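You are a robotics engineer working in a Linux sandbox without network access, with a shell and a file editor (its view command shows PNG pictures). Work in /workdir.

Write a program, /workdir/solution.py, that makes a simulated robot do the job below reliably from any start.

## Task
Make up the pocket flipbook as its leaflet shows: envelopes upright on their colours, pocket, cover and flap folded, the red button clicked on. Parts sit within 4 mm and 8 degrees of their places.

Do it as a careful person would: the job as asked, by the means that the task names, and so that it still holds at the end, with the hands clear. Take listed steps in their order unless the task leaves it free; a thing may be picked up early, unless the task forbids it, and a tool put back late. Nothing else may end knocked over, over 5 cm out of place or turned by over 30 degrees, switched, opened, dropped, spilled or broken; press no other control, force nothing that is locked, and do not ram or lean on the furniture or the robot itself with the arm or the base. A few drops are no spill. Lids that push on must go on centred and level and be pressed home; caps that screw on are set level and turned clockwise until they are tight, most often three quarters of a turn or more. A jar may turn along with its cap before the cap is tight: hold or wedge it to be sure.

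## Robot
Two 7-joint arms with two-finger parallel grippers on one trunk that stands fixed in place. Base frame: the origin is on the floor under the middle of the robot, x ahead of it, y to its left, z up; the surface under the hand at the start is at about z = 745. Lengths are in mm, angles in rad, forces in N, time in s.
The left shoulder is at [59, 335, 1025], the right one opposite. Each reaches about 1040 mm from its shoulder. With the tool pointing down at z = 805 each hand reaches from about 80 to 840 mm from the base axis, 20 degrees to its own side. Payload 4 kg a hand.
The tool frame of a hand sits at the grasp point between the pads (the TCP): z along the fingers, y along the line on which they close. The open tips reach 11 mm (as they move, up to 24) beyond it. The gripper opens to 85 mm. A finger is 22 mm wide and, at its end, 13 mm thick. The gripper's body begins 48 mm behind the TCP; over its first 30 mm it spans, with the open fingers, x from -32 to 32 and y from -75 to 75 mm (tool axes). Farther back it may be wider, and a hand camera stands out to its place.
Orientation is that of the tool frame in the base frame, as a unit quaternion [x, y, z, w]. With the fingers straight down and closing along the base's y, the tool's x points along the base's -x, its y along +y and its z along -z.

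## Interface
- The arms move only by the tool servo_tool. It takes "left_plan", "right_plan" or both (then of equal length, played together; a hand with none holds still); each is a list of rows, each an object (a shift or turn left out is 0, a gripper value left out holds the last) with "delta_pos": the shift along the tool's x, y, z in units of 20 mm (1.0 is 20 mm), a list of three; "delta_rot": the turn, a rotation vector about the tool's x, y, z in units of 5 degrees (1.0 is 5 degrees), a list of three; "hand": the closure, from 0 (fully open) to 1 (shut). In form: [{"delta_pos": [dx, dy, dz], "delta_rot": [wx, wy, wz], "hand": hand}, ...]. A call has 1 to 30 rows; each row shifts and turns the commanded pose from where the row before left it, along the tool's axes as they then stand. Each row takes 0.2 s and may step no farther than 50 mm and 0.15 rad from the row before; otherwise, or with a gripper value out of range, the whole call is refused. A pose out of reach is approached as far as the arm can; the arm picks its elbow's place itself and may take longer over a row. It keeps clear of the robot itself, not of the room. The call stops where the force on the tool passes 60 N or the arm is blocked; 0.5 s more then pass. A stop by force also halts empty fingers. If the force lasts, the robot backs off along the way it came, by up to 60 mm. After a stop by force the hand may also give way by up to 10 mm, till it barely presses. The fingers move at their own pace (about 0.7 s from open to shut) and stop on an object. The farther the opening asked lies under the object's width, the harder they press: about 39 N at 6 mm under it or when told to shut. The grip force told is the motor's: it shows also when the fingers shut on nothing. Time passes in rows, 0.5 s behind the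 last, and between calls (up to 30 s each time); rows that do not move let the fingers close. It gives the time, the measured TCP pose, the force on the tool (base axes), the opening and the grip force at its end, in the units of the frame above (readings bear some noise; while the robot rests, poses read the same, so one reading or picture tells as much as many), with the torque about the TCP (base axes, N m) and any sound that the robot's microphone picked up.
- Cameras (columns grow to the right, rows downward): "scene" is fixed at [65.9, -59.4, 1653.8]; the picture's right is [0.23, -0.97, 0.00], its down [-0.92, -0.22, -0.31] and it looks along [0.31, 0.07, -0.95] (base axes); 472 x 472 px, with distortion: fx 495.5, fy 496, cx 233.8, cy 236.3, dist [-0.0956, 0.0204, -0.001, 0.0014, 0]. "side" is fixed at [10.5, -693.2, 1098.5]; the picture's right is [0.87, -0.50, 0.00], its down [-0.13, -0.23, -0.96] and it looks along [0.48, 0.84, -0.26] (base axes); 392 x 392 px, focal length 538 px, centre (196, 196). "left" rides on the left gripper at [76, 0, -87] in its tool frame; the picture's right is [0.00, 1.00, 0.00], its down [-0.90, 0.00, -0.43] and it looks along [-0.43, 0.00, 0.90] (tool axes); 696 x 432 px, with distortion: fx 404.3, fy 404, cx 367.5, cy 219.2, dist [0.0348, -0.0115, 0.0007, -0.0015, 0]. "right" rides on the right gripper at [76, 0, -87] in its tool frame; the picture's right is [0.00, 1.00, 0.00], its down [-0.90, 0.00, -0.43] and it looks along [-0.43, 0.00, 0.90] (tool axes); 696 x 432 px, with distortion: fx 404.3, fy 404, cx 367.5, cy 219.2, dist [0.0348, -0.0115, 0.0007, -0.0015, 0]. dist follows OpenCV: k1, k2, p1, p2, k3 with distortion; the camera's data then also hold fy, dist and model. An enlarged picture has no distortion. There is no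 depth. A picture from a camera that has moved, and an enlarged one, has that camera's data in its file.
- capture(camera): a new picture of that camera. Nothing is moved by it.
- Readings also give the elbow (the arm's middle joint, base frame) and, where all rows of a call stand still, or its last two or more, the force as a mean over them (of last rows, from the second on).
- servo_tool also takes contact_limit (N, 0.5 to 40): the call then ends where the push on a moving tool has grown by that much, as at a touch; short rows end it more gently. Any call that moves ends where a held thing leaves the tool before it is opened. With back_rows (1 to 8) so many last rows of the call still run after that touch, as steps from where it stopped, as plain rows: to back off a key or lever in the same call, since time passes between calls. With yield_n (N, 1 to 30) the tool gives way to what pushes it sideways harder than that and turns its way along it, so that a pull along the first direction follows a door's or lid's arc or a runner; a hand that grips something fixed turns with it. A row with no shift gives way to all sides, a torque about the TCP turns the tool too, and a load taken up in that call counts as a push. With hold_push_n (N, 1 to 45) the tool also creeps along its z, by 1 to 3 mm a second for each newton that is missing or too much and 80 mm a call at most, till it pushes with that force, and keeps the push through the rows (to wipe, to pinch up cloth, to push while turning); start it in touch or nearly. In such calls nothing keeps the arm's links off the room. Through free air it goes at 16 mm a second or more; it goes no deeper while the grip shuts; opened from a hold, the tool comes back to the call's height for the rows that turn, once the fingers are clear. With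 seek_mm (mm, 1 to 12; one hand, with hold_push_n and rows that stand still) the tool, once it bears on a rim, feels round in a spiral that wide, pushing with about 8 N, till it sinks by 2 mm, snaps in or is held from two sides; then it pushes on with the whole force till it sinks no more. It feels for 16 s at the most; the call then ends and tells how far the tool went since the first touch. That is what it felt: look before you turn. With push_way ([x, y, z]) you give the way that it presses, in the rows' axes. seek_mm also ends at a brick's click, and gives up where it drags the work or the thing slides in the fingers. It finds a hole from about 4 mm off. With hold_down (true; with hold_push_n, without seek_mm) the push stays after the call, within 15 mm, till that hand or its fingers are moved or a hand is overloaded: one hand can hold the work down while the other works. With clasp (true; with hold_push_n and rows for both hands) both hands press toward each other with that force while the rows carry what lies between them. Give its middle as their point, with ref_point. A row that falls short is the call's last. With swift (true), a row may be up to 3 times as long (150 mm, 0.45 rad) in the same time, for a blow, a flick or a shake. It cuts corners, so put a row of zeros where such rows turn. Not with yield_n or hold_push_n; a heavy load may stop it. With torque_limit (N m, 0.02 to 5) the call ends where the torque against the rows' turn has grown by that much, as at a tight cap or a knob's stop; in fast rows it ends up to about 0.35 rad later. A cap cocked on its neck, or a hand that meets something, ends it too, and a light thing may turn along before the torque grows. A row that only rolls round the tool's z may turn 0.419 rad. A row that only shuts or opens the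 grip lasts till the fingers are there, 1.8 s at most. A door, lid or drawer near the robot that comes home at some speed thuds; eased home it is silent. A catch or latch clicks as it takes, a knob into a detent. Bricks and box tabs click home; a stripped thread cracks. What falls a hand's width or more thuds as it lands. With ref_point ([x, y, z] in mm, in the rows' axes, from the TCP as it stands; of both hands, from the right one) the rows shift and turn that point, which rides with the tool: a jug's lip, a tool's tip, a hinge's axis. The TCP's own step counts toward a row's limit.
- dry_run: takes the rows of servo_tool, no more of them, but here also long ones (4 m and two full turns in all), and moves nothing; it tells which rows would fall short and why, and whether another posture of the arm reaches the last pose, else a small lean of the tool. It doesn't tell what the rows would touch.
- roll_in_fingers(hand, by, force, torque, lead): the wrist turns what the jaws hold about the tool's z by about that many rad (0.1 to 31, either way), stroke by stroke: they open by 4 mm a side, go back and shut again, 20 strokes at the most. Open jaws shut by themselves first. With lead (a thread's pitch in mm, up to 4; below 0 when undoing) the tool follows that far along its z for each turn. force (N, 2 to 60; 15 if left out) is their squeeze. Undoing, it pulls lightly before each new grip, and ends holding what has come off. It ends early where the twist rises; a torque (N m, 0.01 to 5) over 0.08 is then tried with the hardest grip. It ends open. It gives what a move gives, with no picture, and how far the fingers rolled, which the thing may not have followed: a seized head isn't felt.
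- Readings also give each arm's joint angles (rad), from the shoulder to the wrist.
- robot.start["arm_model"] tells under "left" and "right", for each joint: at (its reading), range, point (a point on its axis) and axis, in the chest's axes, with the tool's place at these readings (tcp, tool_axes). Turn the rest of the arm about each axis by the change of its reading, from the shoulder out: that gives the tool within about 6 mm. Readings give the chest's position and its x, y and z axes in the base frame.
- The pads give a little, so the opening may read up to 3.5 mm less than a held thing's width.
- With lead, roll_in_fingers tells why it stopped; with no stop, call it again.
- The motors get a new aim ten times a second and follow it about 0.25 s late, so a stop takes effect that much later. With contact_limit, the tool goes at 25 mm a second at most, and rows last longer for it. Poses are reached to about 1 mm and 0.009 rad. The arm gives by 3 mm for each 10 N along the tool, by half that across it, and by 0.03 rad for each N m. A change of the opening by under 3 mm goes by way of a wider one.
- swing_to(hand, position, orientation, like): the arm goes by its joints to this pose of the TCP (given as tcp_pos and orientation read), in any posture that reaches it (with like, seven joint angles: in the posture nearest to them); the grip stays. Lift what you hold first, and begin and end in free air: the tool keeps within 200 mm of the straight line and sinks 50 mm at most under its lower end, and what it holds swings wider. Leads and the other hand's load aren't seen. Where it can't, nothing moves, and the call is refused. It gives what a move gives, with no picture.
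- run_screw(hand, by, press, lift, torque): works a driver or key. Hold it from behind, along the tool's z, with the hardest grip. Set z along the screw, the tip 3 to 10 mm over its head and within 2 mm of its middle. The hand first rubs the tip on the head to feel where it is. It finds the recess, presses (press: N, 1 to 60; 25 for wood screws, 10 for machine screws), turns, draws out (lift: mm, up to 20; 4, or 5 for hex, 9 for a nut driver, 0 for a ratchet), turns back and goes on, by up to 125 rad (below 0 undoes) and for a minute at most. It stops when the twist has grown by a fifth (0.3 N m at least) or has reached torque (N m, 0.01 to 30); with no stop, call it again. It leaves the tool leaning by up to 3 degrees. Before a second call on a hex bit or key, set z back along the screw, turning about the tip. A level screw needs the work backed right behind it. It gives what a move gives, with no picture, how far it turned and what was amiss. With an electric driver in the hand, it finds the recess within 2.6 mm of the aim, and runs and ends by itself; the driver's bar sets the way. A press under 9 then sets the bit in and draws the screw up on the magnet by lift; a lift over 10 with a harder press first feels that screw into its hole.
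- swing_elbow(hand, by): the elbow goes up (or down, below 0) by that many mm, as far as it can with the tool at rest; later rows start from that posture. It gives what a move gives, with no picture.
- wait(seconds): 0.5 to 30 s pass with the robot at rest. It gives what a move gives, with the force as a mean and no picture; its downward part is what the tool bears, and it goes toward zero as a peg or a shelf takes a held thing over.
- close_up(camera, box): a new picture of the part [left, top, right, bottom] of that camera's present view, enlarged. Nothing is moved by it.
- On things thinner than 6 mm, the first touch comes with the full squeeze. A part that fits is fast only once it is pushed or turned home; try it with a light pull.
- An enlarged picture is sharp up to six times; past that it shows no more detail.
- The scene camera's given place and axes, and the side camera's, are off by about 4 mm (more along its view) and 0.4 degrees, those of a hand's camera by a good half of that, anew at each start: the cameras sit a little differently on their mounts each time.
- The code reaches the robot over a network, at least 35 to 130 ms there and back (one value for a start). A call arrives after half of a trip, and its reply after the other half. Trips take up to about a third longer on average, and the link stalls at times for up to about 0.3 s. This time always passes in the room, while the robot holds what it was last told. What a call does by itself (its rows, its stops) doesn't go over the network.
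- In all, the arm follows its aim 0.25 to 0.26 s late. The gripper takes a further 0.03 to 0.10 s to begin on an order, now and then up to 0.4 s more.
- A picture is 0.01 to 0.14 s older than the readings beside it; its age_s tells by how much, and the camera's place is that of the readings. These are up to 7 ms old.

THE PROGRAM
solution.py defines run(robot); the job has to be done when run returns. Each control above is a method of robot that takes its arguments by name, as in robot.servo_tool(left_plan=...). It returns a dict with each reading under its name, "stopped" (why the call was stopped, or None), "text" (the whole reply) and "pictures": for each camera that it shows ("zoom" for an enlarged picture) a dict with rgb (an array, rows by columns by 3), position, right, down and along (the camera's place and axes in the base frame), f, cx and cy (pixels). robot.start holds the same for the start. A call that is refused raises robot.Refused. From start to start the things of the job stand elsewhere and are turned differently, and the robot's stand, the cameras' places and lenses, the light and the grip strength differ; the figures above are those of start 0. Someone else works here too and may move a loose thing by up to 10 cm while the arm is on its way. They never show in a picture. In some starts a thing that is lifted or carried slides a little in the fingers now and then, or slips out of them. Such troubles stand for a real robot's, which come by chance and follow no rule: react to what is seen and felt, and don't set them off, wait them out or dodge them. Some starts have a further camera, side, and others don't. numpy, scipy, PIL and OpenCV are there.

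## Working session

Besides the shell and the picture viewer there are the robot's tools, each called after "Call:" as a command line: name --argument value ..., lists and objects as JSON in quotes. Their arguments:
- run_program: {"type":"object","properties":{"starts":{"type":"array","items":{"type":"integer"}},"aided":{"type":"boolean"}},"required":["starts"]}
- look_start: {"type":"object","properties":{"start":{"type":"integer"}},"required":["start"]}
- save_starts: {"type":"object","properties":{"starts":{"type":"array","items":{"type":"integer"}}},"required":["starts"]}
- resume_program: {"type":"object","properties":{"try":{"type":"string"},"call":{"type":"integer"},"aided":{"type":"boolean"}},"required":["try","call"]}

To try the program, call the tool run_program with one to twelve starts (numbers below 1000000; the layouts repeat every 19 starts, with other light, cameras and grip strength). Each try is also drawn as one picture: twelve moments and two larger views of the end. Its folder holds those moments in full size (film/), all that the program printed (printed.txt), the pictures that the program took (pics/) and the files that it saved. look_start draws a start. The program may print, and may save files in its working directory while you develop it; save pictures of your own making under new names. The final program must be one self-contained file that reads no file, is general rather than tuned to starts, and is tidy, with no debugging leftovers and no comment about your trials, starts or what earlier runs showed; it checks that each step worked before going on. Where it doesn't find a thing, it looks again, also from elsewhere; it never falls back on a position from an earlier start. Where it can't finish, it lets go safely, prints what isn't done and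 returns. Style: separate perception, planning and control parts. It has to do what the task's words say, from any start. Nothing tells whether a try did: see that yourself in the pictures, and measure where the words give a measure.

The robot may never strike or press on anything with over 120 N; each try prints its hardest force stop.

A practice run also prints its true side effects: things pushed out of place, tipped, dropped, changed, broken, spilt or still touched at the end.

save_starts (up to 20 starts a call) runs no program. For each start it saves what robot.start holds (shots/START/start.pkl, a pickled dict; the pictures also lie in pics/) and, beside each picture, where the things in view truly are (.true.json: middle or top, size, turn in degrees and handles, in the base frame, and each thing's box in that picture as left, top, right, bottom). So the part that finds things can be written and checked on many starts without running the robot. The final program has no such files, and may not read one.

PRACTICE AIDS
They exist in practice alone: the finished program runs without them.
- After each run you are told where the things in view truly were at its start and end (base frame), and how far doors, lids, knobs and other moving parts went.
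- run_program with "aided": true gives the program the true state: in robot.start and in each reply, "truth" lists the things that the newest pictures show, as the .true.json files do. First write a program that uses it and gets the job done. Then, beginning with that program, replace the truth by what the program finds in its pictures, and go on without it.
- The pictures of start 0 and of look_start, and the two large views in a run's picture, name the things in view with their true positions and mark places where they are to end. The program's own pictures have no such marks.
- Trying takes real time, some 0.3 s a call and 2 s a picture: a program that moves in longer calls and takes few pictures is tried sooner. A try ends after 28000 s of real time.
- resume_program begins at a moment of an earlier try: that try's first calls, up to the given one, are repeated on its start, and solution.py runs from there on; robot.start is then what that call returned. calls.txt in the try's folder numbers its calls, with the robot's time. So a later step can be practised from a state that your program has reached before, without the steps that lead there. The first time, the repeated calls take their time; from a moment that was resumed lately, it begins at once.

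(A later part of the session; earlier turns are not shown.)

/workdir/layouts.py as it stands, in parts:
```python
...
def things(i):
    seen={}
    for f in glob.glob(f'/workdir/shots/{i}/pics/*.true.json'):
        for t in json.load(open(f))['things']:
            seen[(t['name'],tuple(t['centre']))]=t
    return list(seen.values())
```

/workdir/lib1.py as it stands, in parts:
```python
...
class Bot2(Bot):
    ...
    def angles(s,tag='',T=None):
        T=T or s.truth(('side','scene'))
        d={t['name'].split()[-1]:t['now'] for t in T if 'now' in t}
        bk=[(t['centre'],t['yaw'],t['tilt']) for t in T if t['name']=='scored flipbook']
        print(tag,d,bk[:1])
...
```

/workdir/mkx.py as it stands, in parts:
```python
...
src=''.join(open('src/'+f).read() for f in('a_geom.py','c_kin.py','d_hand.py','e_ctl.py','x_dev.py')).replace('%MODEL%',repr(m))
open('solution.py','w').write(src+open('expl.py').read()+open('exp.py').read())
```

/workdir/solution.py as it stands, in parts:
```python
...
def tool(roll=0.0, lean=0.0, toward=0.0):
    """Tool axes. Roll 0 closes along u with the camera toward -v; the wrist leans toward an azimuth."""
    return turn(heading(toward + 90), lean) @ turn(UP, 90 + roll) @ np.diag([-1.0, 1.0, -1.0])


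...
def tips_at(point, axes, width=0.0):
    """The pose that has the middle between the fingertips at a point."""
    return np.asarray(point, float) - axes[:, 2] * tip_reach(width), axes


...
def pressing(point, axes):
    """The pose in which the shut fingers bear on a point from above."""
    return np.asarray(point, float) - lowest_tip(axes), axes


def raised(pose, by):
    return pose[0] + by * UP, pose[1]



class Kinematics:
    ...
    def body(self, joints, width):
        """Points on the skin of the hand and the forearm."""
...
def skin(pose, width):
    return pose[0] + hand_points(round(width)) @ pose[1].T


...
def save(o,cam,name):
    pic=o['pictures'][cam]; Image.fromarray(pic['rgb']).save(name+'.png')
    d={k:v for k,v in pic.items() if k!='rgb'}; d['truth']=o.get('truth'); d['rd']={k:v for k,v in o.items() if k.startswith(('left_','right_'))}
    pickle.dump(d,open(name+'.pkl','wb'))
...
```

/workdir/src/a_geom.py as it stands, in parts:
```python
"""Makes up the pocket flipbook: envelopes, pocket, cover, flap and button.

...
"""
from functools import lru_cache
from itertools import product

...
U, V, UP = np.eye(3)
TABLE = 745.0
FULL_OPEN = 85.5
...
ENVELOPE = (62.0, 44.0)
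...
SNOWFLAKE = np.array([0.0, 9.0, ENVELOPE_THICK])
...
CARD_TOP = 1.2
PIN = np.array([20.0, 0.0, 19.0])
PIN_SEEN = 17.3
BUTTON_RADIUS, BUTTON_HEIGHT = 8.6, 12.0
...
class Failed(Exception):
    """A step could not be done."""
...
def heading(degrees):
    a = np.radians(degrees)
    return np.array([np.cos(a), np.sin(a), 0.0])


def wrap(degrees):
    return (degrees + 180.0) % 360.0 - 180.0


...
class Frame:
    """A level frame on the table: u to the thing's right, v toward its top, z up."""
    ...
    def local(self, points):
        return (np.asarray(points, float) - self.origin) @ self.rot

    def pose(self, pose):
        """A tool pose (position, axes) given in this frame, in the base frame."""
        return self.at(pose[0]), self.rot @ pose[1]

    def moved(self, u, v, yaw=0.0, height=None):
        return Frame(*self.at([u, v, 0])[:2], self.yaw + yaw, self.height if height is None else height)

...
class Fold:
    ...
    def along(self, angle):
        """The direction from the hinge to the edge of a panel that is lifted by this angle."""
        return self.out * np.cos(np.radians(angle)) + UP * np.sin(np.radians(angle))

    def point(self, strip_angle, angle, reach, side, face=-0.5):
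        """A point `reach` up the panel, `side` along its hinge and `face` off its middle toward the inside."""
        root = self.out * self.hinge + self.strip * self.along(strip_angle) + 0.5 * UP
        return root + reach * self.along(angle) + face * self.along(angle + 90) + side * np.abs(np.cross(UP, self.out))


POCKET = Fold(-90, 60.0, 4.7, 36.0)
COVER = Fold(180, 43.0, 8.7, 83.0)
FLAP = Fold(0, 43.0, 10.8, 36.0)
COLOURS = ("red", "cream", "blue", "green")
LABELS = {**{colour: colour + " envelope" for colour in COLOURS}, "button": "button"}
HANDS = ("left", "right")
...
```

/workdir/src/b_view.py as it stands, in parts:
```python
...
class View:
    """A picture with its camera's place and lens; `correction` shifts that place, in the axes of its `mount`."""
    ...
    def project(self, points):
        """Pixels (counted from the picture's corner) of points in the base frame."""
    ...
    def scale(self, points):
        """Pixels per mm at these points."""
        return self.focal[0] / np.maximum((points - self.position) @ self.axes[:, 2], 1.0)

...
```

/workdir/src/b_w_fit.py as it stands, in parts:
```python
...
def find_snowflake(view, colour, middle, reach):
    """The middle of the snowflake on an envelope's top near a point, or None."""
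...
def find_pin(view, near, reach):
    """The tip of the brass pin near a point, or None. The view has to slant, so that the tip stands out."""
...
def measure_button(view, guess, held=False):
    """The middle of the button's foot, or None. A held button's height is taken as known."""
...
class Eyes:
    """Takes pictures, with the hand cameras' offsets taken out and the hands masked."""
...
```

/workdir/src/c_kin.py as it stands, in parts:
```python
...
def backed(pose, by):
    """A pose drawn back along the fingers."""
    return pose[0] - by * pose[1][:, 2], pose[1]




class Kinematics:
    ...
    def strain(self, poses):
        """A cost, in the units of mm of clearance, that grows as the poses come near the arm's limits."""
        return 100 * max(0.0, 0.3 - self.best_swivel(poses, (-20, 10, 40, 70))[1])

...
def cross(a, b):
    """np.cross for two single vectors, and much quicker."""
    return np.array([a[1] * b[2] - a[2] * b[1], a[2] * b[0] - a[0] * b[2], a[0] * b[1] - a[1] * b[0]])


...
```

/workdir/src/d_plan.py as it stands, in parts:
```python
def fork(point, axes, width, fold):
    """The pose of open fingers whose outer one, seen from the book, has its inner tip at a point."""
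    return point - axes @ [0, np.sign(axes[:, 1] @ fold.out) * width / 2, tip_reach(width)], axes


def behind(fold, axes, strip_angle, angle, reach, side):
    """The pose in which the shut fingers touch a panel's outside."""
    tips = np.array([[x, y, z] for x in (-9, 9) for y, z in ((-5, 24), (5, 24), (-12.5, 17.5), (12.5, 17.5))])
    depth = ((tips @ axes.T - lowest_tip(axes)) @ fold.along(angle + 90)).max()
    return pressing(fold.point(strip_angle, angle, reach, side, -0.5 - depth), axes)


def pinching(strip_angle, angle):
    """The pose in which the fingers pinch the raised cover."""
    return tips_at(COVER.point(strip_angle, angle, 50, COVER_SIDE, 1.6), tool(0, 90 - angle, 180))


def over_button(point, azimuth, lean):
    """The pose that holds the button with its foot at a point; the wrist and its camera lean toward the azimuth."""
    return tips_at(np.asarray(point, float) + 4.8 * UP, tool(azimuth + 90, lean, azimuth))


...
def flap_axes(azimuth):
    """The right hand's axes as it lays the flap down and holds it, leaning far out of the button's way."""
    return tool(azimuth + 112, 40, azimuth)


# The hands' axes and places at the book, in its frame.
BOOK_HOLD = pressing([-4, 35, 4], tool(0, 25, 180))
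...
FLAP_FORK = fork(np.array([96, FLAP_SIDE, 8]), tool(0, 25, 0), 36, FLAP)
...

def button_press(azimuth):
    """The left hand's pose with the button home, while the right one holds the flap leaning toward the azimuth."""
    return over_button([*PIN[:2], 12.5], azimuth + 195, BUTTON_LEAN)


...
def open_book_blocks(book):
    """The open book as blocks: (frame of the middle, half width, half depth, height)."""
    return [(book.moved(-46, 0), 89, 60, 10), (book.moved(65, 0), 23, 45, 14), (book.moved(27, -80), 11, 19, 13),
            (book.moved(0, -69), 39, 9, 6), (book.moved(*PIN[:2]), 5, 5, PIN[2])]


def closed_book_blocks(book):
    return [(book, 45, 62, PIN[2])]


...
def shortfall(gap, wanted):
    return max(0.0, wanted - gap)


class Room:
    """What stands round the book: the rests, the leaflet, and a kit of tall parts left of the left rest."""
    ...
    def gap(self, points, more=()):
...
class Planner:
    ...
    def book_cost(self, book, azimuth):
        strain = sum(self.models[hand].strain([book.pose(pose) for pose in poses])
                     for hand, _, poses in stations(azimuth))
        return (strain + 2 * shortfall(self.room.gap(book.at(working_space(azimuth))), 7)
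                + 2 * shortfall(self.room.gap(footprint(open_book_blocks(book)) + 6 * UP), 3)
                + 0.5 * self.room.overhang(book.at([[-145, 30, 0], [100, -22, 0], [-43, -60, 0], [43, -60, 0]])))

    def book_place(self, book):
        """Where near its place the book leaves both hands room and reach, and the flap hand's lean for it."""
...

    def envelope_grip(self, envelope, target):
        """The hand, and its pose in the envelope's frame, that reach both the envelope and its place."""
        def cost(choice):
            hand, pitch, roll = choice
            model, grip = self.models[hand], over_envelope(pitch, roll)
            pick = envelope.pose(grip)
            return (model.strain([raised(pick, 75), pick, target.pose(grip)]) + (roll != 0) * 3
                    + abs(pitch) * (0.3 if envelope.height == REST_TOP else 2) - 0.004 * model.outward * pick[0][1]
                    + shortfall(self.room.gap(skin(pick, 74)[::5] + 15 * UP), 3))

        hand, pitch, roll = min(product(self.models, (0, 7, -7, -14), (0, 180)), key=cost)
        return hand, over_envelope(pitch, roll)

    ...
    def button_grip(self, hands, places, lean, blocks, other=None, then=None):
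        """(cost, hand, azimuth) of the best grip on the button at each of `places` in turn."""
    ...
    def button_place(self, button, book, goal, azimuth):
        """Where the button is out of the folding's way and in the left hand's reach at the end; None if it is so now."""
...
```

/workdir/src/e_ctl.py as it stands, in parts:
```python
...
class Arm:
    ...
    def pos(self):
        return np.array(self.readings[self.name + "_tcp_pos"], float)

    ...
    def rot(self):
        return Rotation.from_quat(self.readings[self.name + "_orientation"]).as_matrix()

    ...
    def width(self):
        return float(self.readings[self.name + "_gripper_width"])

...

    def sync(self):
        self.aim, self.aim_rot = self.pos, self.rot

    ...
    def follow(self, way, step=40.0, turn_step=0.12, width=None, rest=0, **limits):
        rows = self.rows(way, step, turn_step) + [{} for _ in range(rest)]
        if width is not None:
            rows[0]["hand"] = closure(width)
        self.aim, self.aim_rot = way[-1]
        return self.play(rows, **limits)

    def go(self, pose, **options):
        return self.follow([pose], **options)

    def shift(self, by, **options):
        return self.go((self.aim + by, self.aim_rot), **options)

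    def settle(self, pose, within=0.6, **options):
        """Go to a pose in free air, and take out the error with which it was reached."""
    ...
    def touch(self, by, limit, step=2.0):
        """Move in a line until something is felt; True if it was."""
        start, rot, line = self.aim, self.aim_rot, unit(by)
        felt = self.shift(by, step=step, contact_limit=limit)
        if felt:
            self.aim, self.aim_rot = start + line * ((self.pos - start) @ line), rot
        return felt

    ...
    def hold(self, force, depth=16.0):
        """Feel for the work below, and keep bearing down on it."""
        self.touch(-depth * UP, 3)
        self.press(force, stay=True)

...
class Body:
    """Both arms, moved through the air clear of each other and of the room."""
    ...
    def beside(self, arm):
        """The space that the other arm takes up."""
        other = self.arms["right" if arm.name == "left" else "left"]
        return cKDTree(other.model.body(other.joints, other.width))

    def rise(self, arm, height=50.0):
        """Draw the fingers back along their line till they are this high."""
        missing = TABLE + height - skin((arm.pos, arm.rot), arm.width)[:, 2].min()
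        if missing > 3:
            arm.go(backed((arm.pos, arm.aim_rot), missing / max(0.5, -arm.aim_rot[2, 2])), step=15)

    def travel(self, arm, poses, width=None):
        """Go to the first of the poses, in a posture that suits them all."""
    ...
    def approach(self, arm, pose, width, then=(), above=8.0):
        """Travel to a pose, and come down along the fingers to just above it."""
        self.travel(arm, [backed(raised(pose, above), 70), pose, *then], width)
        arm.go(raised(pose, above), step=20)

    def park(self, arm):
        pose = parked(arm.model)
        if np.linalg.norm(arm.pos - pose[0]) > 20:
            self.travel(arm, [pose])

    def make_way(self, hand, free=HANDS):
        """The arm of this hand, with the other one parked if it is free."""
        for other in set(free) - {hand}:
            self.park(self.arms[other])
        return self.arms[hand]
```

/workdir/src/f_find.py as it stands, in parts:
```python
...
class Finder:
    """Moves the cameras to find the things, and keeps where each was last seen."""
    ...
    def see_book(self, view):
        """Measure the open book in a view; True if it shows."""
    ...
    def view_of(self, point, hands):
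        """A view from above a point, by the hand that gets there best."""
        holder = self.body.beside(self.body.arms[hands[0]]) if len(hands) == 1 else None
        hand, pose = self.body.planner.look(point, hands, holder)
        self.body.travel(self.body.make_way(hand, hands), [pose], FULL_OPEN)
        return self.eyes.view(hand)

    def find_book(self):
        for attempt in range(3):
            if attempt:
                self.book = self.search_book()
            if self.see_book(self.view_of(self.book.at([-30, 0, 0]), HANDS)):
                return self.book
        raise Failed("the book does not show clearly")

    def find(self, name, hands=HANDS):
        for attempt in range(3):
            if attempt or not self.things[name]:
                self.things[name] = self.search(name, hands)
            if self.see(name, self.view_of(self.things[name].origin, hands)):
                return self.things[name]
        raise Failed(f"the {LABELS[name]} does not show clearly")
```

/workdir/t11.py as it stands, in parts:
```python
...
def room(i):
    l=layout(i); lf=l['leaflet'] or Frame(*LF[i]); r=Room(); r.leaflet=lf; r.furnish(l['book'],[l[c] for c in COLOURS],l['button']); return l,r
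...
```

```bash
cd /workdir; cat > src/f_job.py <<'EOF'


class Job:
    """The leaflet's steps."""

    def __init__(self, robot):
        self.room = Room()
        self.body = Body(robot, self.room)
        self.finder = Finder(robot, self.body, self.room)
        self.eyes, self.planner = self.finder.eyes, self.body.planner
        self.left, self.right = self.body.arms.values()
        self.flap_azimuth, self.carrier = FLAP_AZIMUTHS[1], None

    @property
    def book(self):
        return self.finder.book

    def steps(self):
        return [("finding the parts", self.finder.survey), ("making room", self.make_room),
                *[("the " + LABELS[colour], partial(self.put_envelope, colour)) for colour in COLOURS],
                ("the pocket", self.fold_pocket), ("the cover", self.fold_cover), ("the flap", self.fold_flap),
                ("the button", self.put_button), ("the last check", self.inspect)]

    def let_go(self):
        """Set down what is carried, and take both hands away."""
        if self.carrier:
            self.carrier.touch(-100 * UP, 2, 4)
            self.carrier.grip(self.carrier.width + 10)
            self.carrier = None
        for arm in (self.left, self.right):
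            self.body.rise(arm, 70)
        for arm in (self.left, self.right):
            self.body.park(arm)

    # ---------------------------------------------------------------- taking things

    def reach_for(self, name, plan, hands=HANDS):
        """Bring a hand over a thing and see it from there. plan(thing) gives (hand, grip, opening, later poses)."""
        for _ in range(6):
            guess = self.finder.things[name]
            hand, grip, opening, later = plan(guess)
            arm = self.body.make_way(hand, hands)
            self.body.travel(arm, [backed(grip, 75), grip, *later], opening)
            if not self.finder.see(name, self.eyes.view(hand)):
                self.finder.find(name, hands)
                continue
            thing = self.finder.things[name]
            distance, turned = guess.offset(thing)
            if distance < 12 and turned < 15 and thing.height == guess.height:
                return arm, thing.pose((guess.local(grip[0]), guess.rot.T @ grip[1]))
        raise Failed(f"the hand did not get over the {LABELS[name]}")

    def take(self, arm, grip, squeeze_to, width):
        """Come down to a grip, close the fingers and lift; True if they then hold a thing of this width."""
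        arm.go(backed(grip, 20), step=25)
        if not arm.go(grip, step=5, contact_limit=5):
            arm.settle(grip)
            arm.grip(squeeze_to)
            if arm.holds(width) and not arm.shift(22 * UP, step=8) and arm.holds(width):
                self.carrier = arm
                return True
            arm.grip(width + 12)
        self.body.rise(arm)
        return False

    def still_carried(self, width):
        if not self.carrier.holds(width):
            self.carrier = None
        return bool(self.carrier)

    def release(self, opening):
        self.carrier.grip(opening)
        self.body.rise(self.carrier)
        self.carrier = None

    # ---------------------------------------------------------------- making room

    def make_room(self):
        """Put the book and the button where both hands can get at them."""
        for _ in range(6):
            goal, self.flap_azimuth = self.planner.book_place(self.book)
            place = self.planner.button_place(self.finder.things["button"], self.book, goal, self.flap_azimuth)
            distance, turned = goal.offset(self.book)
            if place:
                self.move_button(place)
            elif distance > 2 or turned > 1:
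                self.slide_book(goal)
                self.finder.find_book()
            else:
                return

    def move_button(self, place):
        def plan(button):
            _, hand, azimuth = self.planner.button_grip(HANDS, [button, place], 0, open_book_blocks(self.book))
            grip, goal = (over_button(frame.origin, azimuth, 0) for frame in (button, place))
            return hand, grip, BUTTON_OPENING, [goal]

        arm, grip = self.reach_for("button", plan)
        if self.take(arm, grip, 0, 2 * BUTTON_RADIUS):
            goal = place.origin + grip[0] - self.finder.things["button"].origin, grip[1]
            arm.follow([raised(grip, 28), raised(goal, 28), raised(goal, 6)], step=20)
            if self.still_carried(2 * BUTTON_RADIUS):
                arm.touch(-14 * UP, 2)
                self.release(BUTTON_OPENING)
                self.finder.things["button"] = place
        self.finder.find("button")

    def slide_book(self, goal):
        """Drag the book along the table with two fingertips on its back."""
        book = self.book
        hand, grip = self.planner.slide_grip(book, goal)
        arm = self.body.make_way(hand)
        self.body.approach(arm, book.pose(grip), FULL_OPEN, [goal.pose(grip)], above=10)
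        if arm.touch(-16 * UP, 2):
            arm.press(6, along=[goal.at(grip[0]) - book.at(grip[0])], turned=wrap(goal.yaw - book.yaw))
            self.finder.book = goal
        self.body.rise(arm)

    # ---------------------------------------------------------------- the envelopes

    def slot(self, colour):
        u, v, z = slot(colour, self.finder.cover_angle)
        return self.book.moved(u, v, 0, z)

    def put_envelope(self, colour):
        def plan(envelope):
            hand, grip = self.planner.envelope_grip(envelope, self.slot(colour))
            return hand, envelope.pose(grip), ENVELOPE_OPENING, [self.slot(colour).pose(grip)]

        for _ in range(5):
            arm, grip = self.reach_for(colour, plan)
            envelope = self.finder.things[colour]
            if self.take(arm, grip, ENVELOPE[0] - 4, ENVELOPE[0]) \
                    and self.lay_envelope(arm, colour, (envelope.local(grip[0]), envelope.rot.T @ grip[1])) \
                    and self.press_envelope(arm, colour):
                return
        raise Failed(f"the {LABELS[colour]} did not come to lie on its colour")

    def lay_envelope(self, arm, colour, grip):
        """Carry an envelope, held by a pose in its frame, to its colour and let it down; True if that was done."""
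        above = raised(self.slot(colour).pose(grip), 30)
        arm.follow([(np.r_[arm.aim[:2], max(arm.aim[2], above[0][2])], arm.aim_rot), above], step=25)
        view = self.eyes.view(arm.name)
        if not self.still_carried(ENVELOPE[0]):
            self.finder.things[colour] = Frame(*arm.pos[:2], self.book.yaw)
            return False
        self.finder.see_book(view)
        expected = arm.pos + arm.rot @ grip[1].T @ (SNOWFLAKE - grip[0])
        snowflake = find_snowflake(view, colour, expected, 14)
        slid = np.zeros(3) if snowflake is None else snowflake - expected
        position, axes = self.slot(colour).pose(grip)
        arm.go((position - slid + 30 * UP, axes))
        arm.settle((position - slid + 7 * UP, axes), step=10)
        arm.touch(-14 * UP, 2)
        self.release(ENVELOPE[0] + 7)
        self.finder.things[colour] = self.slot(colour)
        return True

    def envelope_offset(self, arm, colour):
        """How far the snowflake lies from where it belongs."""
        view = self.eyes.view(arm.name)
        self.finder.see_book(view)
        wanted = self.slot(colour).at(SNOWFLAKE)
        snowflake = find_snowflake(view, colour, wanted, 12)
        return np.inf if snowflake is None else np.linalg.norm(snowflake - wanted)

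    def press_envelope(self, arm, colour):
        if self.envelope_offset(arm, colour) > 2.5:
            return False
        arm.grip(0)
        arm.go(tips_at(self.slot(colour).at([0, 0, 10]), turn_upright(arm.aim_rot)), step=15)
        arm.touch(-16 * UP, 3)
        arm.press(9)
        self.body.rise(arm)
        return True

    # ---------------------------------------------------------------- the folds

    def fold_pocket(self):
        """The left hand holds the book; the right one lifts the pocket, sweeps it over and keeps it down."""
        self.finder.find_book()
        self.make_room()
        book, left, right = self.book, self.left, self.right
        self.body.approach(self.body.make_way("left"), book.pose(BOOK_HOLD), 0)
        left.hold(22)
        self.body.approach(right, book.pose(POCKET_START), 0, [book.pose(POCKET_HOLD), book.pose(FLAP_HOLD)])
        right.settle(book.pose(POCKET_START), step=4)
        if not right.touch(16 * book.v, 2, 1):
            raise Failed("the pocket's edge was not felt")
        right.press(2.5, book.v, book.rot_all(POCKET.arc(20, 50, 3)), lead=2)
        right.follow([book.pose(pose) for pose in POCKET_SWEEP], step=5)
        right.hold(25)
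        left.shift(10 * UP, step=2)

    def crease(self, arm, fold, pose, opening, angles, later):
        """Slide a fingertip along the table to a panel's edge and lift the edge, so that the panel stays raised."""
        book = self.book
        self.body.approach(arm, book.pose(pose), opening, [book.pose(pose) for pose in later])
        arm.touch(-14 * UP, 1.5)
        inward = -book.rot @ fold.out
        arm.press(1.5, along=[(10 + 0.14 * fold.point(0, angles[0], fold.length, 0)[2]) * inward], step=2, lead=0)
        arm.press(2.5, inward, book.rot_all(fold.arc(*angles, 8)), step=fold.length / 14, lead=1)

    def seat(self, arm, force, height):
        """Press a panel on the pin and rub it to and fro; True once the fingertips have sunk to a height."""
        arm.press(force)
        start = self.book.local(arm.tip)[0]
        for goal in (-1.5, 1.5, -3, 3, -4.5, 4.5):
            u, _, z = self.book.local(arm.tip)
            if z < height:
                break
            arm.press(force, along=[1.2 * (start + goal - u) * self.book.u], step=0.4, lead=1)
        return self.book.local(arm.tip)[2] < height

    def fold_cover(self):
        """The left hand stands the cover and its spine up, lays the cover on the pin and keeps it down."""
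        book, left, right = self.book, self.left, self.right

        def way(poses):
            return [book.pose(pose) for pose in poses]

        self.crease(left, COVER, COVER_CREASE, 64, (self.finder.cover_angle, 74), [COVER_FORK, COVER_HOLD])
        left.shift(10 * book.rot @ COVER.along(70), step=4)
        left.follow(way(COVER_RETURN), step=15, width=50)
        left.follow(way(COVER_RAISE), step=5, contact_limit=5)
        left.grip(0)
        if left.width < 3:
            raise Failed("the cover is not between the fingers")
        left.follow(way(SPINE_BEND), step=3)
        right.shift(12 * UP, step=3)
        right.go(book.pose(raised(POCKET_TIP_HOLD, 8)), step=4)
        right.hold(14)
        left.grip(40)
        left.go(backed((left.aim, left.aim_rot), 46), step=10)
        left.follow(way(COVER_ROUND), step=12, width=0)
        left.follow(way(COVER_SWEEP), step=5, contact_limit=2.5)
        right.shift(5 * UP, step=2)
        right.follow(way(POCKET_LEAVE), step=4)
        right.hold(14, 24)
        left.follow(way(COVER_LAND), step=2, contact_limit=3)
        left.aim_rot = book.rot @ SWEEP_AXES
        if not self.seat(left, 8, 11.5):
            raise Failed("the cover's hole did not go on the stud")
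        left.press(12, stay=True)

    def fold_flap(self):
        """The right hand stands the flap and its wing up, lays the flap on the pin and keeps it down."""
        left, right = self.left, self.right
        right.shift(10 * UP, step=3)
        self.follow_pin(right, PIN_LOOK)
        book, sweep = self.book, flap_sweep(self.flap_azimuth)
        self.crease(right, FLAP, FLAP_CREASE, 24, (8, 70), [FLAP_FORK])
        right.follow([book.pose(raised(FLAP_FORK, 22)), book.pose(FLAP_FORK)], step=15, width=36)
        right.settle(book.pose(FLAP_FORK))
        right.follow([book.pose(pose) for pose in FLAP_RAISE], step=2.5, contact_limit=6)
        right.go(backed((right.aim, right.aim_rot), 45), step=8)
        self.body.approach(right, book.pose(sweep[0]), 0, [book.pose(sweep[-1])])
        right.settle(book.pose(sweep[0]), step=10)
        right.follow([book.pose(pose) for pose in flap_landing(self.flap_azimuth)], step=3, contact_limit=3)
        right.aim_rot = book.rot @ sweep[0][1]
        if not self.seat(right, 6, 15.5):
            raise Failed("the flap's hole did not go on the stud")
        right.press(8, stay=True)
        left.shift(12 * UP, step=3)

    def follow_pin(self, arm, pose):
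        """Look at the pin, and take the book to have shifted with it."""
        self.body.travel(arm, [self.book.pose(pose)], 50)
        near = self.book.at([*PIN[:2], PIN_SEEN])
        pin = find_pin(self.eyes.view(arm.name, near), near, 10)
        if pin is None:
            raise Failed("the stud does not show")
        self.finder.book = Frame(*(self.book.origin + pin - near)[:2], self.book.yaw)

    # ---------------------------------------------------------------- the button

    def put_button(self):
        left = self.left
        press = self.book.pose(button_press(self.flap_azimuth))

        def plan(button):
            _, hand, azimuth = self.planner.button_grip(["left"], [button], BUTTON_LEAN, closed_book_blocks(self.book),
                                                        self.body.beside(left), press)
            return hand, over_button(button.origin, azimuth, BUTTON_LEAN), BUTTON_OPENING, [press]

        for _ in range(5):
            _, grip = self.reach_for("button", plan, ["left"])
            foot = grip[1].T @ (self.finder.things["button"].origin - grip[0])
            if self.take(left, grip, 0, 2 * BUTTON_RADIUS) and self.click_button(press, foot * [1, 0, 1]):
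                self.release(BUTTON_OPENING)
                return
        raise Failed("the button did not click on")

    def click_button(self, press, foot):
        """Carry the button, whose foot is at a point of the tool's axes, to the pin and press it on."""
        left, axes = self.left, press[1]
        self.body.travel(left, [raised(press, 45), press])
        left.settle(raised(press, 25), step=10)
        if not self.still_carried(2 * BUTTON_RADIUS):
            return False
        near = self.book.at([*PIN[:2], PIN_SEEN])
        view = self.eyes.view("left", near + 8 * UP, 35)
        pin = find_pin(view, near, 10)
        position = left.pos + left.rot @ foot
        button = measure_button(view, Frame(*position[:2], 0, position[2] - TABLE), held=True)
        if pin is None or button is None:
            raise Failed("the stud and the button do not show")
        foot = left.rot.T @ (button.origin - left.pos)
        start = np.r_[pin[:2], TABLE + PIN[2] + 3] - axes @ foot
        left.clicked = False
        for offset in PROBES:
            left.settle((start + offset, axes), within=0.3, step=5)
            left.touch(-14 * UP, 2.5, 1)
            if left.clicked or (left.pos + left.rot @ foot)[2] - TABLE < PIN[2] - 2.5:
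                left.press(10, lead=5)
                if left.clicked:
                    return True
            left.go((np.r_[left.aim[:2], start[2]], axes), step=3)
        raise Failed("the button did not find the stud")

    def inspect(self):
        self.let_go()
        view = self.view_closed = self.finder.view_of(self.book.origin, HANDS)
        self.let_go()


def run(robot):
    job = Job(robot)
    steps = job.steps()
    for done, (_, step) in enumerate(steps):
        try:
            step()
        except (Failed, robot.Refused) as error:
            print(f"Stopped, as {error}. Not done: {', '.join(name for name, _ in steps[done:])}.")
            with suppress(Failed, robot.Refused):
                job.let_go()
            return
    print("The flipbook is made up.")
EOF
python - <<'EOF'
s=open('/workdir/src/f_job.py').read()
s=s.replace("book.rot_all(POCKET.arc(20, 50, 3))","POCKET.arc(20, 50, 3) @ book.rot.T").replace("book.rot_all(fold.arc(*angles, 8))","fold.arc(*angles, 8) @ book.rot.T")
s=s.replace("turn_upright(arm.aim_rot)","arm.aim_rot")
open('/workdir/src/f_job.py','w').write(s)
s=open('/workdir/src/a_geom.py').read()
s=s.replace("from functools import lru_cache\n","from contextlib import suppress\nfrom functools import lru_cache, partial\n")
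s=s.replace('''side * np.abs(np.cross(UP, self.out))
''','''side * np.abs(np.cross(UP, self.out))

    def arc(self, start, end, count):
        """The shifts of the panel's edge as it is lifted, in so many steps, from one angle to another."""
        points = self.length * np.array([self.along(angle) for angle in np.linspace(start, end, count + 1)])
        return points[1:] - points[0]
''')
open('/workdir/src/a_geom.py','w').write(s)
s=open('/workdir/src/e_ctl.py').read()
s=s.replace('''    def sync(self):''','''    def holds(self, width):
        return abs(self.width - width) < 3 and self.squeeze > 5

    def sync(self):''')
open('/workdir/src/e_ctl.py','w').write(s)
s=open('/workdir/src/d_plan.py').read()
a=s.index("# The hands' axes and places at the book"); b=s.index("def button_press")
s=s[:a]+'''# The hands' axes, places and ways at the book, in its frame. A panel's state is (strip's angle, panel's angle).
POCKET_SIDE, COVER_SIDE, SWEEP_SIDE, FLAP_SIDE, FLAP_HOLD_SIDE = 33.0, 30.0, 36.0, -22.0, -37.0
POCKET_AXES, SWEEP_AXES = tool(75, 32, 0), tool(-8, 32, 160)
BOOK_HOLD = pressing([-4, 35, 4], tool(0, 25, 180))

POCKET_START = pressing([POCKET_SIDE, -119.5, 2.5], tool(75, 12, 0))
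POCKET_SWEEP = [pressing(POCKET.point(10, angle, reach, POCKET_SIDE) - [5 * (angle > 100), 13.5, 0], tool(75, lean, 0))
                for angle, reach, lean in ((90, 18, 12), (105, 22, 20), (120, 26, 26), (135, 30, 32), (150, 35, 32),
                                           (164, 39, 32))]
POCKET_HOLD = pressing([29, -38, 5], POCKET_AXES)
POCKET_TIP_HOLD = pressing([50, -40, 4], POCKET_AXES)
POCKET_LEAVE = [pressing(point, POCKET_AXES) for point in ([56, -42, 6], [66, -42, 16], [72, -35, 18], [72, 20, 18])]
FLAP_HOLD = pressing([72, 20, 1], POCKET_AXES)

COVER_CREASE = fork(np.array([-141, COVER_SIDE, 0]), tool(0, 8, 180), 64, COVER)
COVER_RETURN, COVER_RAISE = (
    [fork(COVER.point(0, angle, reach, COVER_SIDE), tool(0, 25, 180), 50, COVER) for angle, reach in way]
    for way in (((55, 102), (30, 100), (6, 92)), ((10, 72), (25, 66), (40, 62), (52, 58))))
COVER_FORK = COVER_RETURN[-1]
COVER_RAISE.append(pinching(10, 86))
SPINE_BEND = [pinching(*state) for state in ((30, 94), (55, 99), (85, 100), (108, 100), (58, 98))]
COVER_ROUND, COVER_SWEEP, COVER_LAND = (
    [behind(COVER, SWEEP_AXES, *state, SWEEP_SIDE) for state in way] for way in (
        ((50, 80, 103), (50, 55, 100), (50, 52, 66), (50, 70, 54), (55, 90, 52)),
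        ((62, 105, 52), (66, 115, 50), (72, 125, 48), (78, 135, 45), (84, 145, 41), (88, 152, 39), (92, 158, 37),
         (94, 162, 37)),
        ((95, 167, 37), (95, 175, 37), (95, 187, 37))))
COVER_HOLD = pressing([-6, SWEEP_SIDE, 10], SWEEP_AXES)

PIN_LOOK = tips_at([65, -12, 80], tool(75, 20, 0))
FLAP_CREASE = fork(np.array([95.5, FLAP_SIDE, 0]), tool(0, 8, 0), 24, FLAP)
FLAP_FORK, *FLAP_RAISE = (
    fork(np.asarray(point, float), tool(0, 25, 0), 36, FLAP) for point in
    [[96, FLAP_SIDE, 8], [90, FLAP_SIDE, 6]] + [FLAP.point(*state, FLAP_SIDE) for state in (
        (0, 14, 24), (4, 32, 18), (10, 48, 13), (25, 68, 12), (45, 88, 12), (65, 108, 13), (85, 125, 14),
        (98, 140, 14.5))])
FLAP_AZIMUTHS = (-90, -105, -120)

ENVELOPE_OPENING, BUTTON_OPENING, BUTTON_LEAN = 74.0, 29.0, 17.0
PROBES = [np.zeros(3)] + [radius * heading(angle + 12 * radius) for radius in (2.2, 4) for angle in range(0, 360, 60)]


def flap_sweep(azimuth):
    return [pressing(point, flap_axes(azimuth)) for point in ([80, FLAP_HOLD_SIDE, 22], [21, FLAP_HOLD_SIDE, 13])]


def flap_landing(azimuth):
    return [behind(FLAP, flap_axes(azimuth), *state, FLAP_HOLD_SIDE) for state in (
        (50, 80, 14), (62, 100, 15), (75, 120, 16), (86, 140, 18), (93, 152, 20), (95, 160, 21), (94, 170, 21),
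        (92, 185, 21))]


'''+s[b:]
s=s.replace('''    def envelope_grip(self''','''    def slide_grip(self, book, goal):
        """The hand, and its pose in the book's frame, that can drag the book to a goal."""
        def cost(choice):
            hand, grip = choice
            poses = [frame.pose(grip) for frame in (book, goal)]
            return (self.models[hand].strain([raised(poses[0], 80), *poses])
                    + sum(shortfall(self.room.gap(skin(pose, FULL_OPEN)[::5]), 10) for pose in poses))

        return min(product(HANDS, [tips_at([-5, 0, CARD_TOP], tool(roll), FULL_OPEN) for roll in (-90, 90)]), key=cost)

    def envelope_grip(self''')
open('/workdir/src/d_plan.py','w').write(s)
EOF
cat > wrap.py <<'EOF'


# ---- development wrapper
import pickle, time, base64, traceback
from PIL import Image
np.set_printoptions(precision=1, suppress=True, linewidth=170)
class Tap:
    def __init__(s, robot, n): s.r = robot; s.start = robot.start; s.Refused = robot.Refused; s.n = n; s.truth = []
    def __getattr__(s, name):
        f = getattr(s.r, name)
        def call(**kw):
            s.n += 1
            try: o = f(**kw)
            except s.Refused as e: print('  refused', name, str(e)[:200]); raise
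            s.truth = o.get('truth', s.truth)
            if name in ('servo_tool', 'swing_to'):
                t = [e for e in o['text'].split('chest axes')[-1].split('\n')[1:] if 'changed by as much' not in e and e.strip()]
                if t or (o['stopped'] and 'changed by as much' not in o['stopped']): print('  >>', s.n, name, (o['stopped'] or '')[:150], [e[:150] for e in t])
            return o
        return call
J = None
def caller(k=2):
    import sys
    f = sys._getframe(k); names = []
    while f and len(names) < 2:
        if f.f_code.co_name not in ('call', 'go', 'shift', 'follow', '<lambda>', 'w'): names.append(f.f_code.co_name)
        f = f.f_back
    return '<'.join(names)
_wrap = Eyes.wrap
def wrap_save(self, camera, picture):
    v = _wrap(self, camera, picture); name = f'v{self.robot.n:03d}_{camera}'
    Image.fromarray(picture['rgb']).save(name + '.png')
    d = {k: x for k, x in picture.items() if k != 'rgb'}
    d.update(truth=self.robot.truth, mount=v.mount, corr=self.corrections.get(camera, np.zeros(3)), book=J.book and (*J.book.origin[:2], J.book.yaw),
             hands=[((a.pos, a.rot), a.width) for a in self.arms.values()] if camera in self.arms else [])
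    pickle.dump(d, open(name + '.pkl', 'wb')); return v
Eyes.wrap = wrap_save
CAMS = {}
def info(tag, c=(-10, -5, 25), r=100):
    T = []
    for cam in ('side', 'scene'):
        if cam not in CAMS: continue
        v = CAMS[cam]; p = J.book.at(c); px = v.project(p); h = r * v.scale(p)
        b = np.clip([px - h, px + h], 0, v.size).astype(int)
        if np.any(b[1] - b[0] < 20): continue
        o = J.body.robot.close_up(camera=cam, box=b.ravel().tolist()); T += o.get('truth', [])
        Image.fromarray(o['pictures']['zoom']['rgb']).save(f'i{J.body.robot.n:03d}_{tag}_{cam}.png')
    d = {t['name'].split()[-1]: t['now'] for t in T if 'now' in t}
    bk = [(J.book.local(t['centre'])[:2], round(t['yaw'] - J.book.yaw, 1), t['tilt']) for t in T if t['name'] == 'scored flipbook']
    print('   #', tag, ' '.join(f'{k[0]}{d[k]:.0f}' for k in ('gusset', 'pocket', 'spine', 'cover', 'wing', 'flap') if k in d), *(bk[0] if bk else ()), flush=True)
def log(cls, name, show):
    f = getattr(cls, name)
    def w(self, *a, **k):
        r = f(self, *a, **k); show(self, r, a, k); return r
    setattr(cls, name, w)
def at(a): return J.book.local(tips_at([0, 0, 0], a.rot, a.width)[0] * -1 + a.pos if a.width > 3 else a.tip)
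def arm_line(tag):
    def show(a, r, args, k):
        print(f' {a.robot.n} {caller(3)} {a.name[0]} {tag}', '' if r is None else r, at(a), 'F', np.round(a.force @ J.book.rot), f'w{a.width:.1f}/{a.squeeze:.0f}')
        if caller(3).split('<')[0] in WATCH or caller(3).split('<')[-1] in WATCH: info(tag)
    return show
for n in ('touch', 'press', 'grip'): log(Arm, n, lambda a, r, args, k, n=n: J.book and arm_line(n)(a, r, args, k))
log(Arm, 'follow', lambda a, r, args, k: len(args[0]) > 1 and arm_line('follow')(a, r, args, k))
def fm(F): return F and f'({F.origin[0]:.1f},{F.origin[1]:.1f},{F.yaw:.1f},h{F.height:.0f})'
def err(F, key):
    t = [t for t in J.body.robot.truth if key(t['name'])]
    if not t or not F: return ''
    t = min(t, key=lambda t: np.linalg.norm(t['centre'] - F.origin)); return f"err {F.local(t['centre'])[:2]} {wrap(t['yaw'] - F.yaw):.1f}"
log(Finder, 'see', lambda s, r, a, k: print(f' {s.body.robot.n} see', a[0], r, fm(s.things[a[0]]), err(s.things[a[0]], lambda n: ('button' if a[0] == 'button' else 'hook') in n)))
log(Finder, 'see_book', lambda s, r, a, k: print(f' {s.body.robot.n} book', r, fm(s.book), f'{s.cover_angle:.1f}', err(s.book, lambda n: n == 'scored flipbook')))
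log(Finder, 'survey', lambda s, r, a, k: print(' corr', s.eyes.corrections, 'book', fm(s.book), 'leaflet', fm(s.room.leaflet)))
log(Planner, 'book_place', lambda s, r, a, k: print(' book_place', a[0].local(r[0].origin)[:2], round(wrap(r[0].yaw - a[0].yaw)), r[1], f'{s.book_cost(*r):.1f}'))
log(Planner, 'button_place', lambda s, r, a, k: print(' button_place', a[2].local(a[0].origin)[:2], r and a[2].local(r.origin)[:2]))
for n in ('find_pin', 'find_snowflake', 'measure_button'):
    def mk(f, n):
        def w(*a, **k):
            r = f(*a, **k)
            if n == 'find_pin' or k.get('held'): print('  ', n, r is not None and J.book.local(getattr(r, 'origin', r)), [(t['name'][-6:], J.book.local(t['centre'])) for t in J.body.robot.truth if t['name'] in ('scored flipbook', 'closure button')])
            elif n == 'find_snowflake' and a[3] > 3: print('   snowflake', r is not None and (r - a[2]) @ J.book.rot)
            return r
        return w
    globals()[n] = mk(globals()[n], n)
def state():
    f = J.finder; fr = lambda F: F and (*map(float, F.origin[:2]), F.yaw, F.height); bl = lambda B: [(fr(b[0]), *b[1:]) for b in B]
    return dict(book=fr(f.book), angle=f.cover_angle, things={k: fr(v) for k, v in f.things.items()}, corr=f.eyes.corrections, leaflet=fr(J.room.leaflet),
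                rests=bl(J.room.rests), kit=bl(J.room.kit), table=J.room.table, az=J.flap_azimuth, aims={h: (a.aim, a.aim_rot) for h, a in J.body.arms.items()},
                start={k: v for k, v in J.body.robot.start.items() if k in ('arm_model', 'chest position')}, rd={k: v for k, v in J.left.readings.items() if k.startswith(('left_', 'right_'))},
                cams=PICS, n=J.body.robot.n)
def run(robot):
    global J, PICS
    S = pickle.loads(base64.b64decode(STATE)) if STATE else None
    if S:
        for k, v in {**S['start'], **S['rd']}.items(): robot.start.setdefault(k, v)
    tap = Tap(robot, S['n'] if S else 0); J = Job(tap)
    PICS = S['cams'] if S else {c: {**p, 'rgb': p['rgb'].shape} for c, p in robot.start['pictures'].items() if c in ('side', 'scene')}
    for c, p in PICS.items(): CAMS[c] = View({**p, 'rgb': np.zeros(p['rgb'])})
    if S:
        fr = lambda t: t and Frame(*t); f = J.finder; bl = lambda B: [(fr(b[0]), *b[1:]) for b in B]
        f.book, f.cover_angle, f.things = fr(S['book']), S['angle'], {k: fr(v) for k, v in S['things'].items()}; f.eyes.corrections.update(S['corr'])
        J.room.leaflet, J.room.rests, J.room.kit, J.room.table, J.flap_azimuth = fr(S['leaflet']), bl(S['rests']), bl(S['kit']), S['table'], S['az']
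        for h, a in J.body.arms.items(): a.aim, a.aim_rot = S['aims'][h]
    if 'experiment' in globals(): return experiment(J)
    for k, (name, step) in enumerate(J.steps()):
        if k < FIRST: continue
        if k > LAST: break
        pickle.dump(state(), open(f'state{k}.pkl', 'wb')); print(f'== {k} {name} @call {tap.n} t={J.left.readings["t"]:.0f}', flush=True)
        try: step()
        except (Failed, robot.Refused) as e:
            print('FAILED', name, e); J.book and info('failed')
            with suppress(Failed, robot.Refused): J.let_go()
            return
        if k >= 6: info(f'done{k}')
    print('ALL DONE', tap.n, J.left.readings['t'])
EOF
cat > build.py <<'EOF'
"""build.py final | dev [first=K from=RUN last=K watch=a,b exp=file]"""
import sys,glob,base64,pickle,re
src=''.join(open(f).read() for f in sorted(glob.glob('/workdir/src/[a-f]_*.py')))
src=re.sub(r'\n{4,}','\n\n\n',src)
o=dict(a.split('=') for a in sys.argv[2:])
if sys.argv[1]=='dev':
    first=int(o.get('first',0)); st=''
    if 'from' in o:
        f=glob.glob(f"/workdir/runs/{o['from']}*/state{first}.pkl")[0]; b=open(f,'rb').read(); st=base64.b64encode(b).decode(); print('resume',f.split('/')[3],'call',pickle.loads(b)['n'])
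    src+=f"\nFIRST={first};LAST={int(o.get('last',99))};WATCH={o.get('watch','').split(',')!r};STATE={st!r}\n"+open('/workdir/wrap.py').read()
    if 'exp' in o: src+=open(o['exp']).read()
compile(src,'solution.py','exec'); open('/workdir/solution.py','w').write(src)
EOF
sed -i 's/\[a-e\]_/[a-f]_/' dev.py
python build.py dev watch=fold_pocket,fold_cover,fold_flap,crease && python -c "import solution" && python t11.py | cut -c1-170
```

```text
0 [24. 15.] -8 -120 cost 0.0 btn [ 10. 138.] -> None pick 0.3 az 17 None ['l0', 'l0', 'r0', 'r0'] 2.8s
1 [-18.   0.] -8 -105 cost 0.0 btn [ 15. 111.] -> None pick 0.3 az 41 None ['l0', 'l0', 'r0', 'r0'] 3.2s
2 [-6.  9.] 8 -105 cost 0.0 btn [ 93. -96.] -> [-100.  -85.] pick 0.3 az 154 (np.float64(-0.3), 'right', 180) ['l0', 'l0', 'r0', 'r0'] 4.8s
3 [27.  6.] 0 -105 cost 0.0 btn [75. -4.] -> [-85.  85.] pick 0.5 az -169 (np.float64(7.1), 'right', 90) ['l0', 'l0', 'r0', 'r0'] 3.5s
4 [0. 0.] 0 -90 cost 1.1 btn [   7. -119.] -> [-85.  85.] pick 0.2 az 141 (np.float64(0.1), 'right', 165) ['l14F', 'l0F', 'r0', 'r0'] 3.3s
5 [-12.   3.] 0 -105 cost 0.0 btn [-132. -124.] -> None pick 0.3 az 141 None ['l0', 'l0', 'r0', 'r0'] 2.6s
6 [-9.  3.] 0 -90 cost 0.0 btn [ 172. -167.] -> [-85.  85.] pick 0.0 az 112 (np.float64(-0.4), 'right', 180) ['l0', 'l0', 'r0', 'r0'] 2.8s
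7 [0. 0.] 0 -90 cost 0.0 btn [176. 204.] -> [-85.  85.] pick 0.1 az 80 (np.float64(-0.5), 'right', 180) ['l0', 'r0', 'r0', 'r0'] 2.7s
8 [-18.  33.] 10 -105 cost 2.4 btn [132. -64.] -> [-85.  85.] pick 0.2 az 50 (np.float64(-0.5), 'right', 180) ['l0', 'l0', 'r0', 'l0'] 3.7s
9 [ 6. -0.] 0 -90 cost 0.0 btn [ 19. 107.] -> None pick 0.1 az 129 None ['l0', 'l0', 'r0', 'r0'] 2.2s
10 [0. 0.] 0 -105 cost 0.0 btn [  76. -130.] -> [-85.  85.] pick 0.0 az 97 (np.float64(-0.2), 'right', 195) ['l0', 'l0', 'r0', 'r0'] 2.4s
11 [-21.  -0.] 0 -105 cost 0.0 btn [-136.  102.] -> None pick 0.2 az 47 None ['l0', 'l0', 'r0', 'l0'] 2.4s
12 [0. 0.] 0 -90 cost 0.0 btn [ -31. -162.] -> [-85.  85.] pick 0.6 az -146 (np.float64(-0.2), 'left', 180) ['l0', 'l0', 'r0', 'r0'] 3.3s
13 [ 6. 33.] -20 -120 cost 0.0 btn [ -34. -138.] -> [-70.  85.] pick 0.9 az -116 (np.float64(-0.1), 'right', 180) ['l0', 'l0', 'r0', 'r0'] 5.4s
14 [-6.  3.] 0 -120 cost 0.0 btn [-115. -140.] -> None pick 1.0 az 161 None ['l0', 'l0', 'r0', 'r0'] 2.6s
15 [ 9. -0.] 0 -105 cost 0.0 btn [210. 127.] -> [-85.  85.] pick 0.3 az 37 (np.float64(-0.9), 'right', 180) ['l0', 'l0', 'r0', 'l0'] 3.7s
16 [0. 0.] 0 -90 cost 0.1 btn [ 93. -45.] -> [-85. -85.] pick 0.1 az 130 (np.float64(6.6), 'right', 225) ['l0', 'l0', 'r0', 'r0'] 4.6s
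17 [0. 0.] 0 -90 cost 0.0 btn [  24. -118.] -> [-85.  85.] pick 0.2 az 149 (np.float64(0.0), 'right', 165) ['l0', 'l0', 'r0', 'r0'] 3.0s
18 [-3.  9.] 0 -105 cost 0.0 btn [ 133. -106.] -> [-85.  85.] pick 0.0 az 94 (np.float64(0.4), 'left', 180) ['l0', 'l0', 'r0', 'r0'] 3.1s
```

Call:
run_program --starts '[12]' --aided true

```text
start 12: the program ran to its end; ended at 575 s after 411 calls; force stops 0; side effects: none; picture: runs/049_start12/film.png
truly, at the start (base frame, mm): scored flipbook middle [481.0, -29.0, 755.0], turned -109.0 degrees; hook-backed envelope middle [483.0, 156.0, 759.0], turned -87.0 degrees; hook-backed envelope middle [431.0, -257.0, 759.0], turned -75.0 degrees; hook-backed envelope middle [514.0, -235.0, 759.0], turned -75.0 degrees; hook-backed envelope middle [397.0, 151.0, 759.0], turned -87.0 degrees; closure button middle [338.0, 53.0, 751.0], turned -123.0 degrees; snowy roof middle [472.0, 248.0, 775.0], turned -90.0 degrees; window wall middle [569.0, 280.0, 780.0], turned -90.0 degrees; tall fir half middle [631.0, 260.0, 797.0], turned -90.0 degrees; envelope rest middle [440.0, 153.0, 751.0], turned 3.0 degrees; gable wall middle [631.0, 344.0, 806.0], turned -90.0 degrees; scored flipbook cover middle [511.0, 60.0, 751.0], turned to 6.9 degrees (shut 90.0, open 0.0); short fir half middle [569.0, 364.0, 785.0], turned -90.0 degrees; battery tea light middle [370.0, 255.0, 763.0], turned -90.0 degrees; scored flipbook spine middle [496.0, 16.0, 746.0], turned to -0.0 degrees (shut 90.0, open 0.0); scored flipbook gusset middle [422.0, -9.0, 746.0], turned to -0.0 degrees (shut 90.0, open 0.0)
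truly, at the end (base frame, mm): scored flipbook middle [487.0, -37.0, 755.0], turned -114.0 degrees; hook-backed envelope middle [512.0, -44.0, 753.0], turned 66.0 degrees; hook-backed envelope middle [468.0, -2.0, 789.0], turned 65.0 degrees; hook-backed envelope middle [513.0, -48.0, 748.0], turned -110.0 degrees; hook-backed envelope middle [461.0, -24.0, 748.0], turned -114.0 degrees; closure button middle [589.0, 25.0, 751.0], turned -123.0 degrees; village base middle [400.0, 480.0, 754.0], turned -90.0 degrees; battery tea light middle [370.0, 255.0, 763.0], turned -90.0 degrees; door wall middle [569.0, 448.0, 796.0], turned -90.0 degrees; snowy roof middle [472.0, 248.0, 775.0], turned -90.0 degrees; short fir half middle [569.0, 364.0, 785.0], turned -90.0 degrees; window wall middle [569.0, 532.0, 790.0], turned -90.0 degrees; envelope rest middle [472.0, -246.0, 751.0], turned 15.0 degrees; window wall middle [569.0, 280.0, 780.0], turned -90.0 degrees; window wall middle [631.0, 428.0, 790.0], turned -90.0 degrees; gable wall middle [631.0, 344.0, 806.0], turned -90.0 degrees
truly, parts that move: scored flipbook cover turns from 90 (shut) to 0 (open) degrees: 6.9 at the start, 2.8 to 94.3 on the way, 58.8 at the end; scored flipbook spine turns from 90 (shut) to 0 (open) degrees: -0 at the start, -3.2 to 99.9 on the way, 61.9 at the end; scored flipbook gusset turns from 90 (shut) to 0 (open) degrees: -0 at the start, -0 to 45.7 on the way, 24.6 at the end; scored flipbook closure flap turns from 90 (shut) to 0 (open) degrees: 22 at the start, -0.3 to 71.2 on the way, 40.1 at the end; scored flipbook pocket turns from 90 (shut) to 0 (open) degrees: 20 at the start, 19.6 to 151.2 on the way, 83.3 at the end; scored flipbook wing turns from 90 (shut) to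 0 (open) degrees: -0 at the start, -2 to 88.5 on the way, 50.8 at the end
0.  2.] w0.1/16
   # follow g33 p139 s100 c78 w-0 f0 [ 3.4 -0. ] 0.4 0
 339 seat<fold_cover l press  [-4.8 34.7 11.1] F [-0. -2.  7.] w0.1/16
   # press g33 p139 s100 c78 w0 f-0 [ 3.4 -0. ] 0.4 0
 342 fold_cover<run l press  [-4.9 35.1 10.4] F [-2. -3. 11.] w0.1/17
   # press g34 p139 s100 c78 w0 f-0 [ 3.4 -0. ] 0.4 0
   # done7 g34 p139 s100 c78 w0 f-0 [ 3.4 -0. ] 0.4 0
== 8 the flap @call 346 t=484
 349 travel<follow_pin r grip  [91.3 20.1 55.5] F [-0. -1. -0.] w50.7/0
   find_pin [20.9  0.9 17.3] [('ipbook', array([4. , 1.2, 9. ])), ('button', array([-90.6,  77.1,   6. ]))]
 353 travel<approach r grip  [ 63.9 -13.4  80.7] F [-0. -0. -0.] w24.6/0
 356 crease<fold_flap r touch True [ 83.1 -22.6   3.1] F [0. 0. 1.] w24.6/0
   # touch g34 p139 s100 c78 w1 f7 [3.1 0.4] -0.6 0
 359 crease<fold_flap r press  [ 76.5 -22.2   3.1] F [ 6. -2.  2.] w25.7/3
   # press g34 p139 s100 c78 w1 f7 [0.8 0.6] -0.6 0
 362 crease<fold_flap r press  [ 54.8 -21.4  32.3] F [-0. -0. -0.] w24.3/1
   # press g34 p139 s100 c78 w13 f56 [0.5 1.6] -1.6 0
 365 fold_flap<run r follow False [ 79.9 -22.1  15.8] F [-1.  1. -1.] w36.7/0
   # follow g34 p139 s100 c78 w1 f25 [0.8 0.6] -1.6 0
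 370 fold_flap<run r follow False [ 16.  -21.2  29.8] F [ 3. -1.  1.] w36.6/1
   # follow g34 p140 s99 c79 w84 f56 [1.8 1. ] -1.6 0
 374 travel<approach r grip  [ 38.5 -21.5  67.1] F [ 0. -0.  0.] w0.0/16
 382 fold_flap<run r follow True [ 33.7 -36.7  25.3] F [ 0. -0.  2.] w0.0/16
   # follow g34 p139 s99 c79 w85 f52 [1.8 1. ] -1.6 0
 385 seat<fold_flap r press  [ 34.3 -37.3  23.1] F [-0. -0.  3.] w0.0/16
   # press g34 p139 s98 c80 w84 f58 [1.8 1. ] -2.6 0
 388 seat<fold_flap r press  [ 32.8 -37.1  20.2] F [ 2. -1.  5.] w0.0/16
   # press g34 p140 s96 c82 w84 f68 [0.8 0.6] -2.6 0
 391 seat<fold_flap r press  [ 35.3 -37.3  18.7] F [-0. -0.  5.] w0.0/16
   # press g34 p139 s95 c84 w84 f68 [1.8 1. ] -2.6 0
 394 seat<fold_flap r press  [ 33.5 -37.3  17.6] F [ 4. -1.  7.] w0.0/16
   # press g34 p139 s90 c88 w86 f71 [0.8 0.6] -2.6 0
 397 seat<fold_flap r press  [ 35.4 -36.9  17.8] F [-1. -1.  4.] w0.0/16
   # press g34 p139 s90 c89 w85 f68 [1.8 1. ] -2.6 0
 400 seat<fold_flap r press  [ 32.5 -37.3  16.6] F [ 6. -2.  7.] w0.0/16
   # press g34 p139 s84 c94 w88 f70 [0.8 0.6] -3.6 0
 403 seat<fold_flap r press  [ 35.7 -37.3  16.4] F [-1. -1.  5.] w0.0/16
   # press g34 p139 s85 c93 w87 f69 [0.8 0.6] -4.6 0
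FAILED the flap the flap's hole did not go on the stud
   # failed g34 p139 s85 c93 w87 f70 [0.8 0.6] -4.6 0
```

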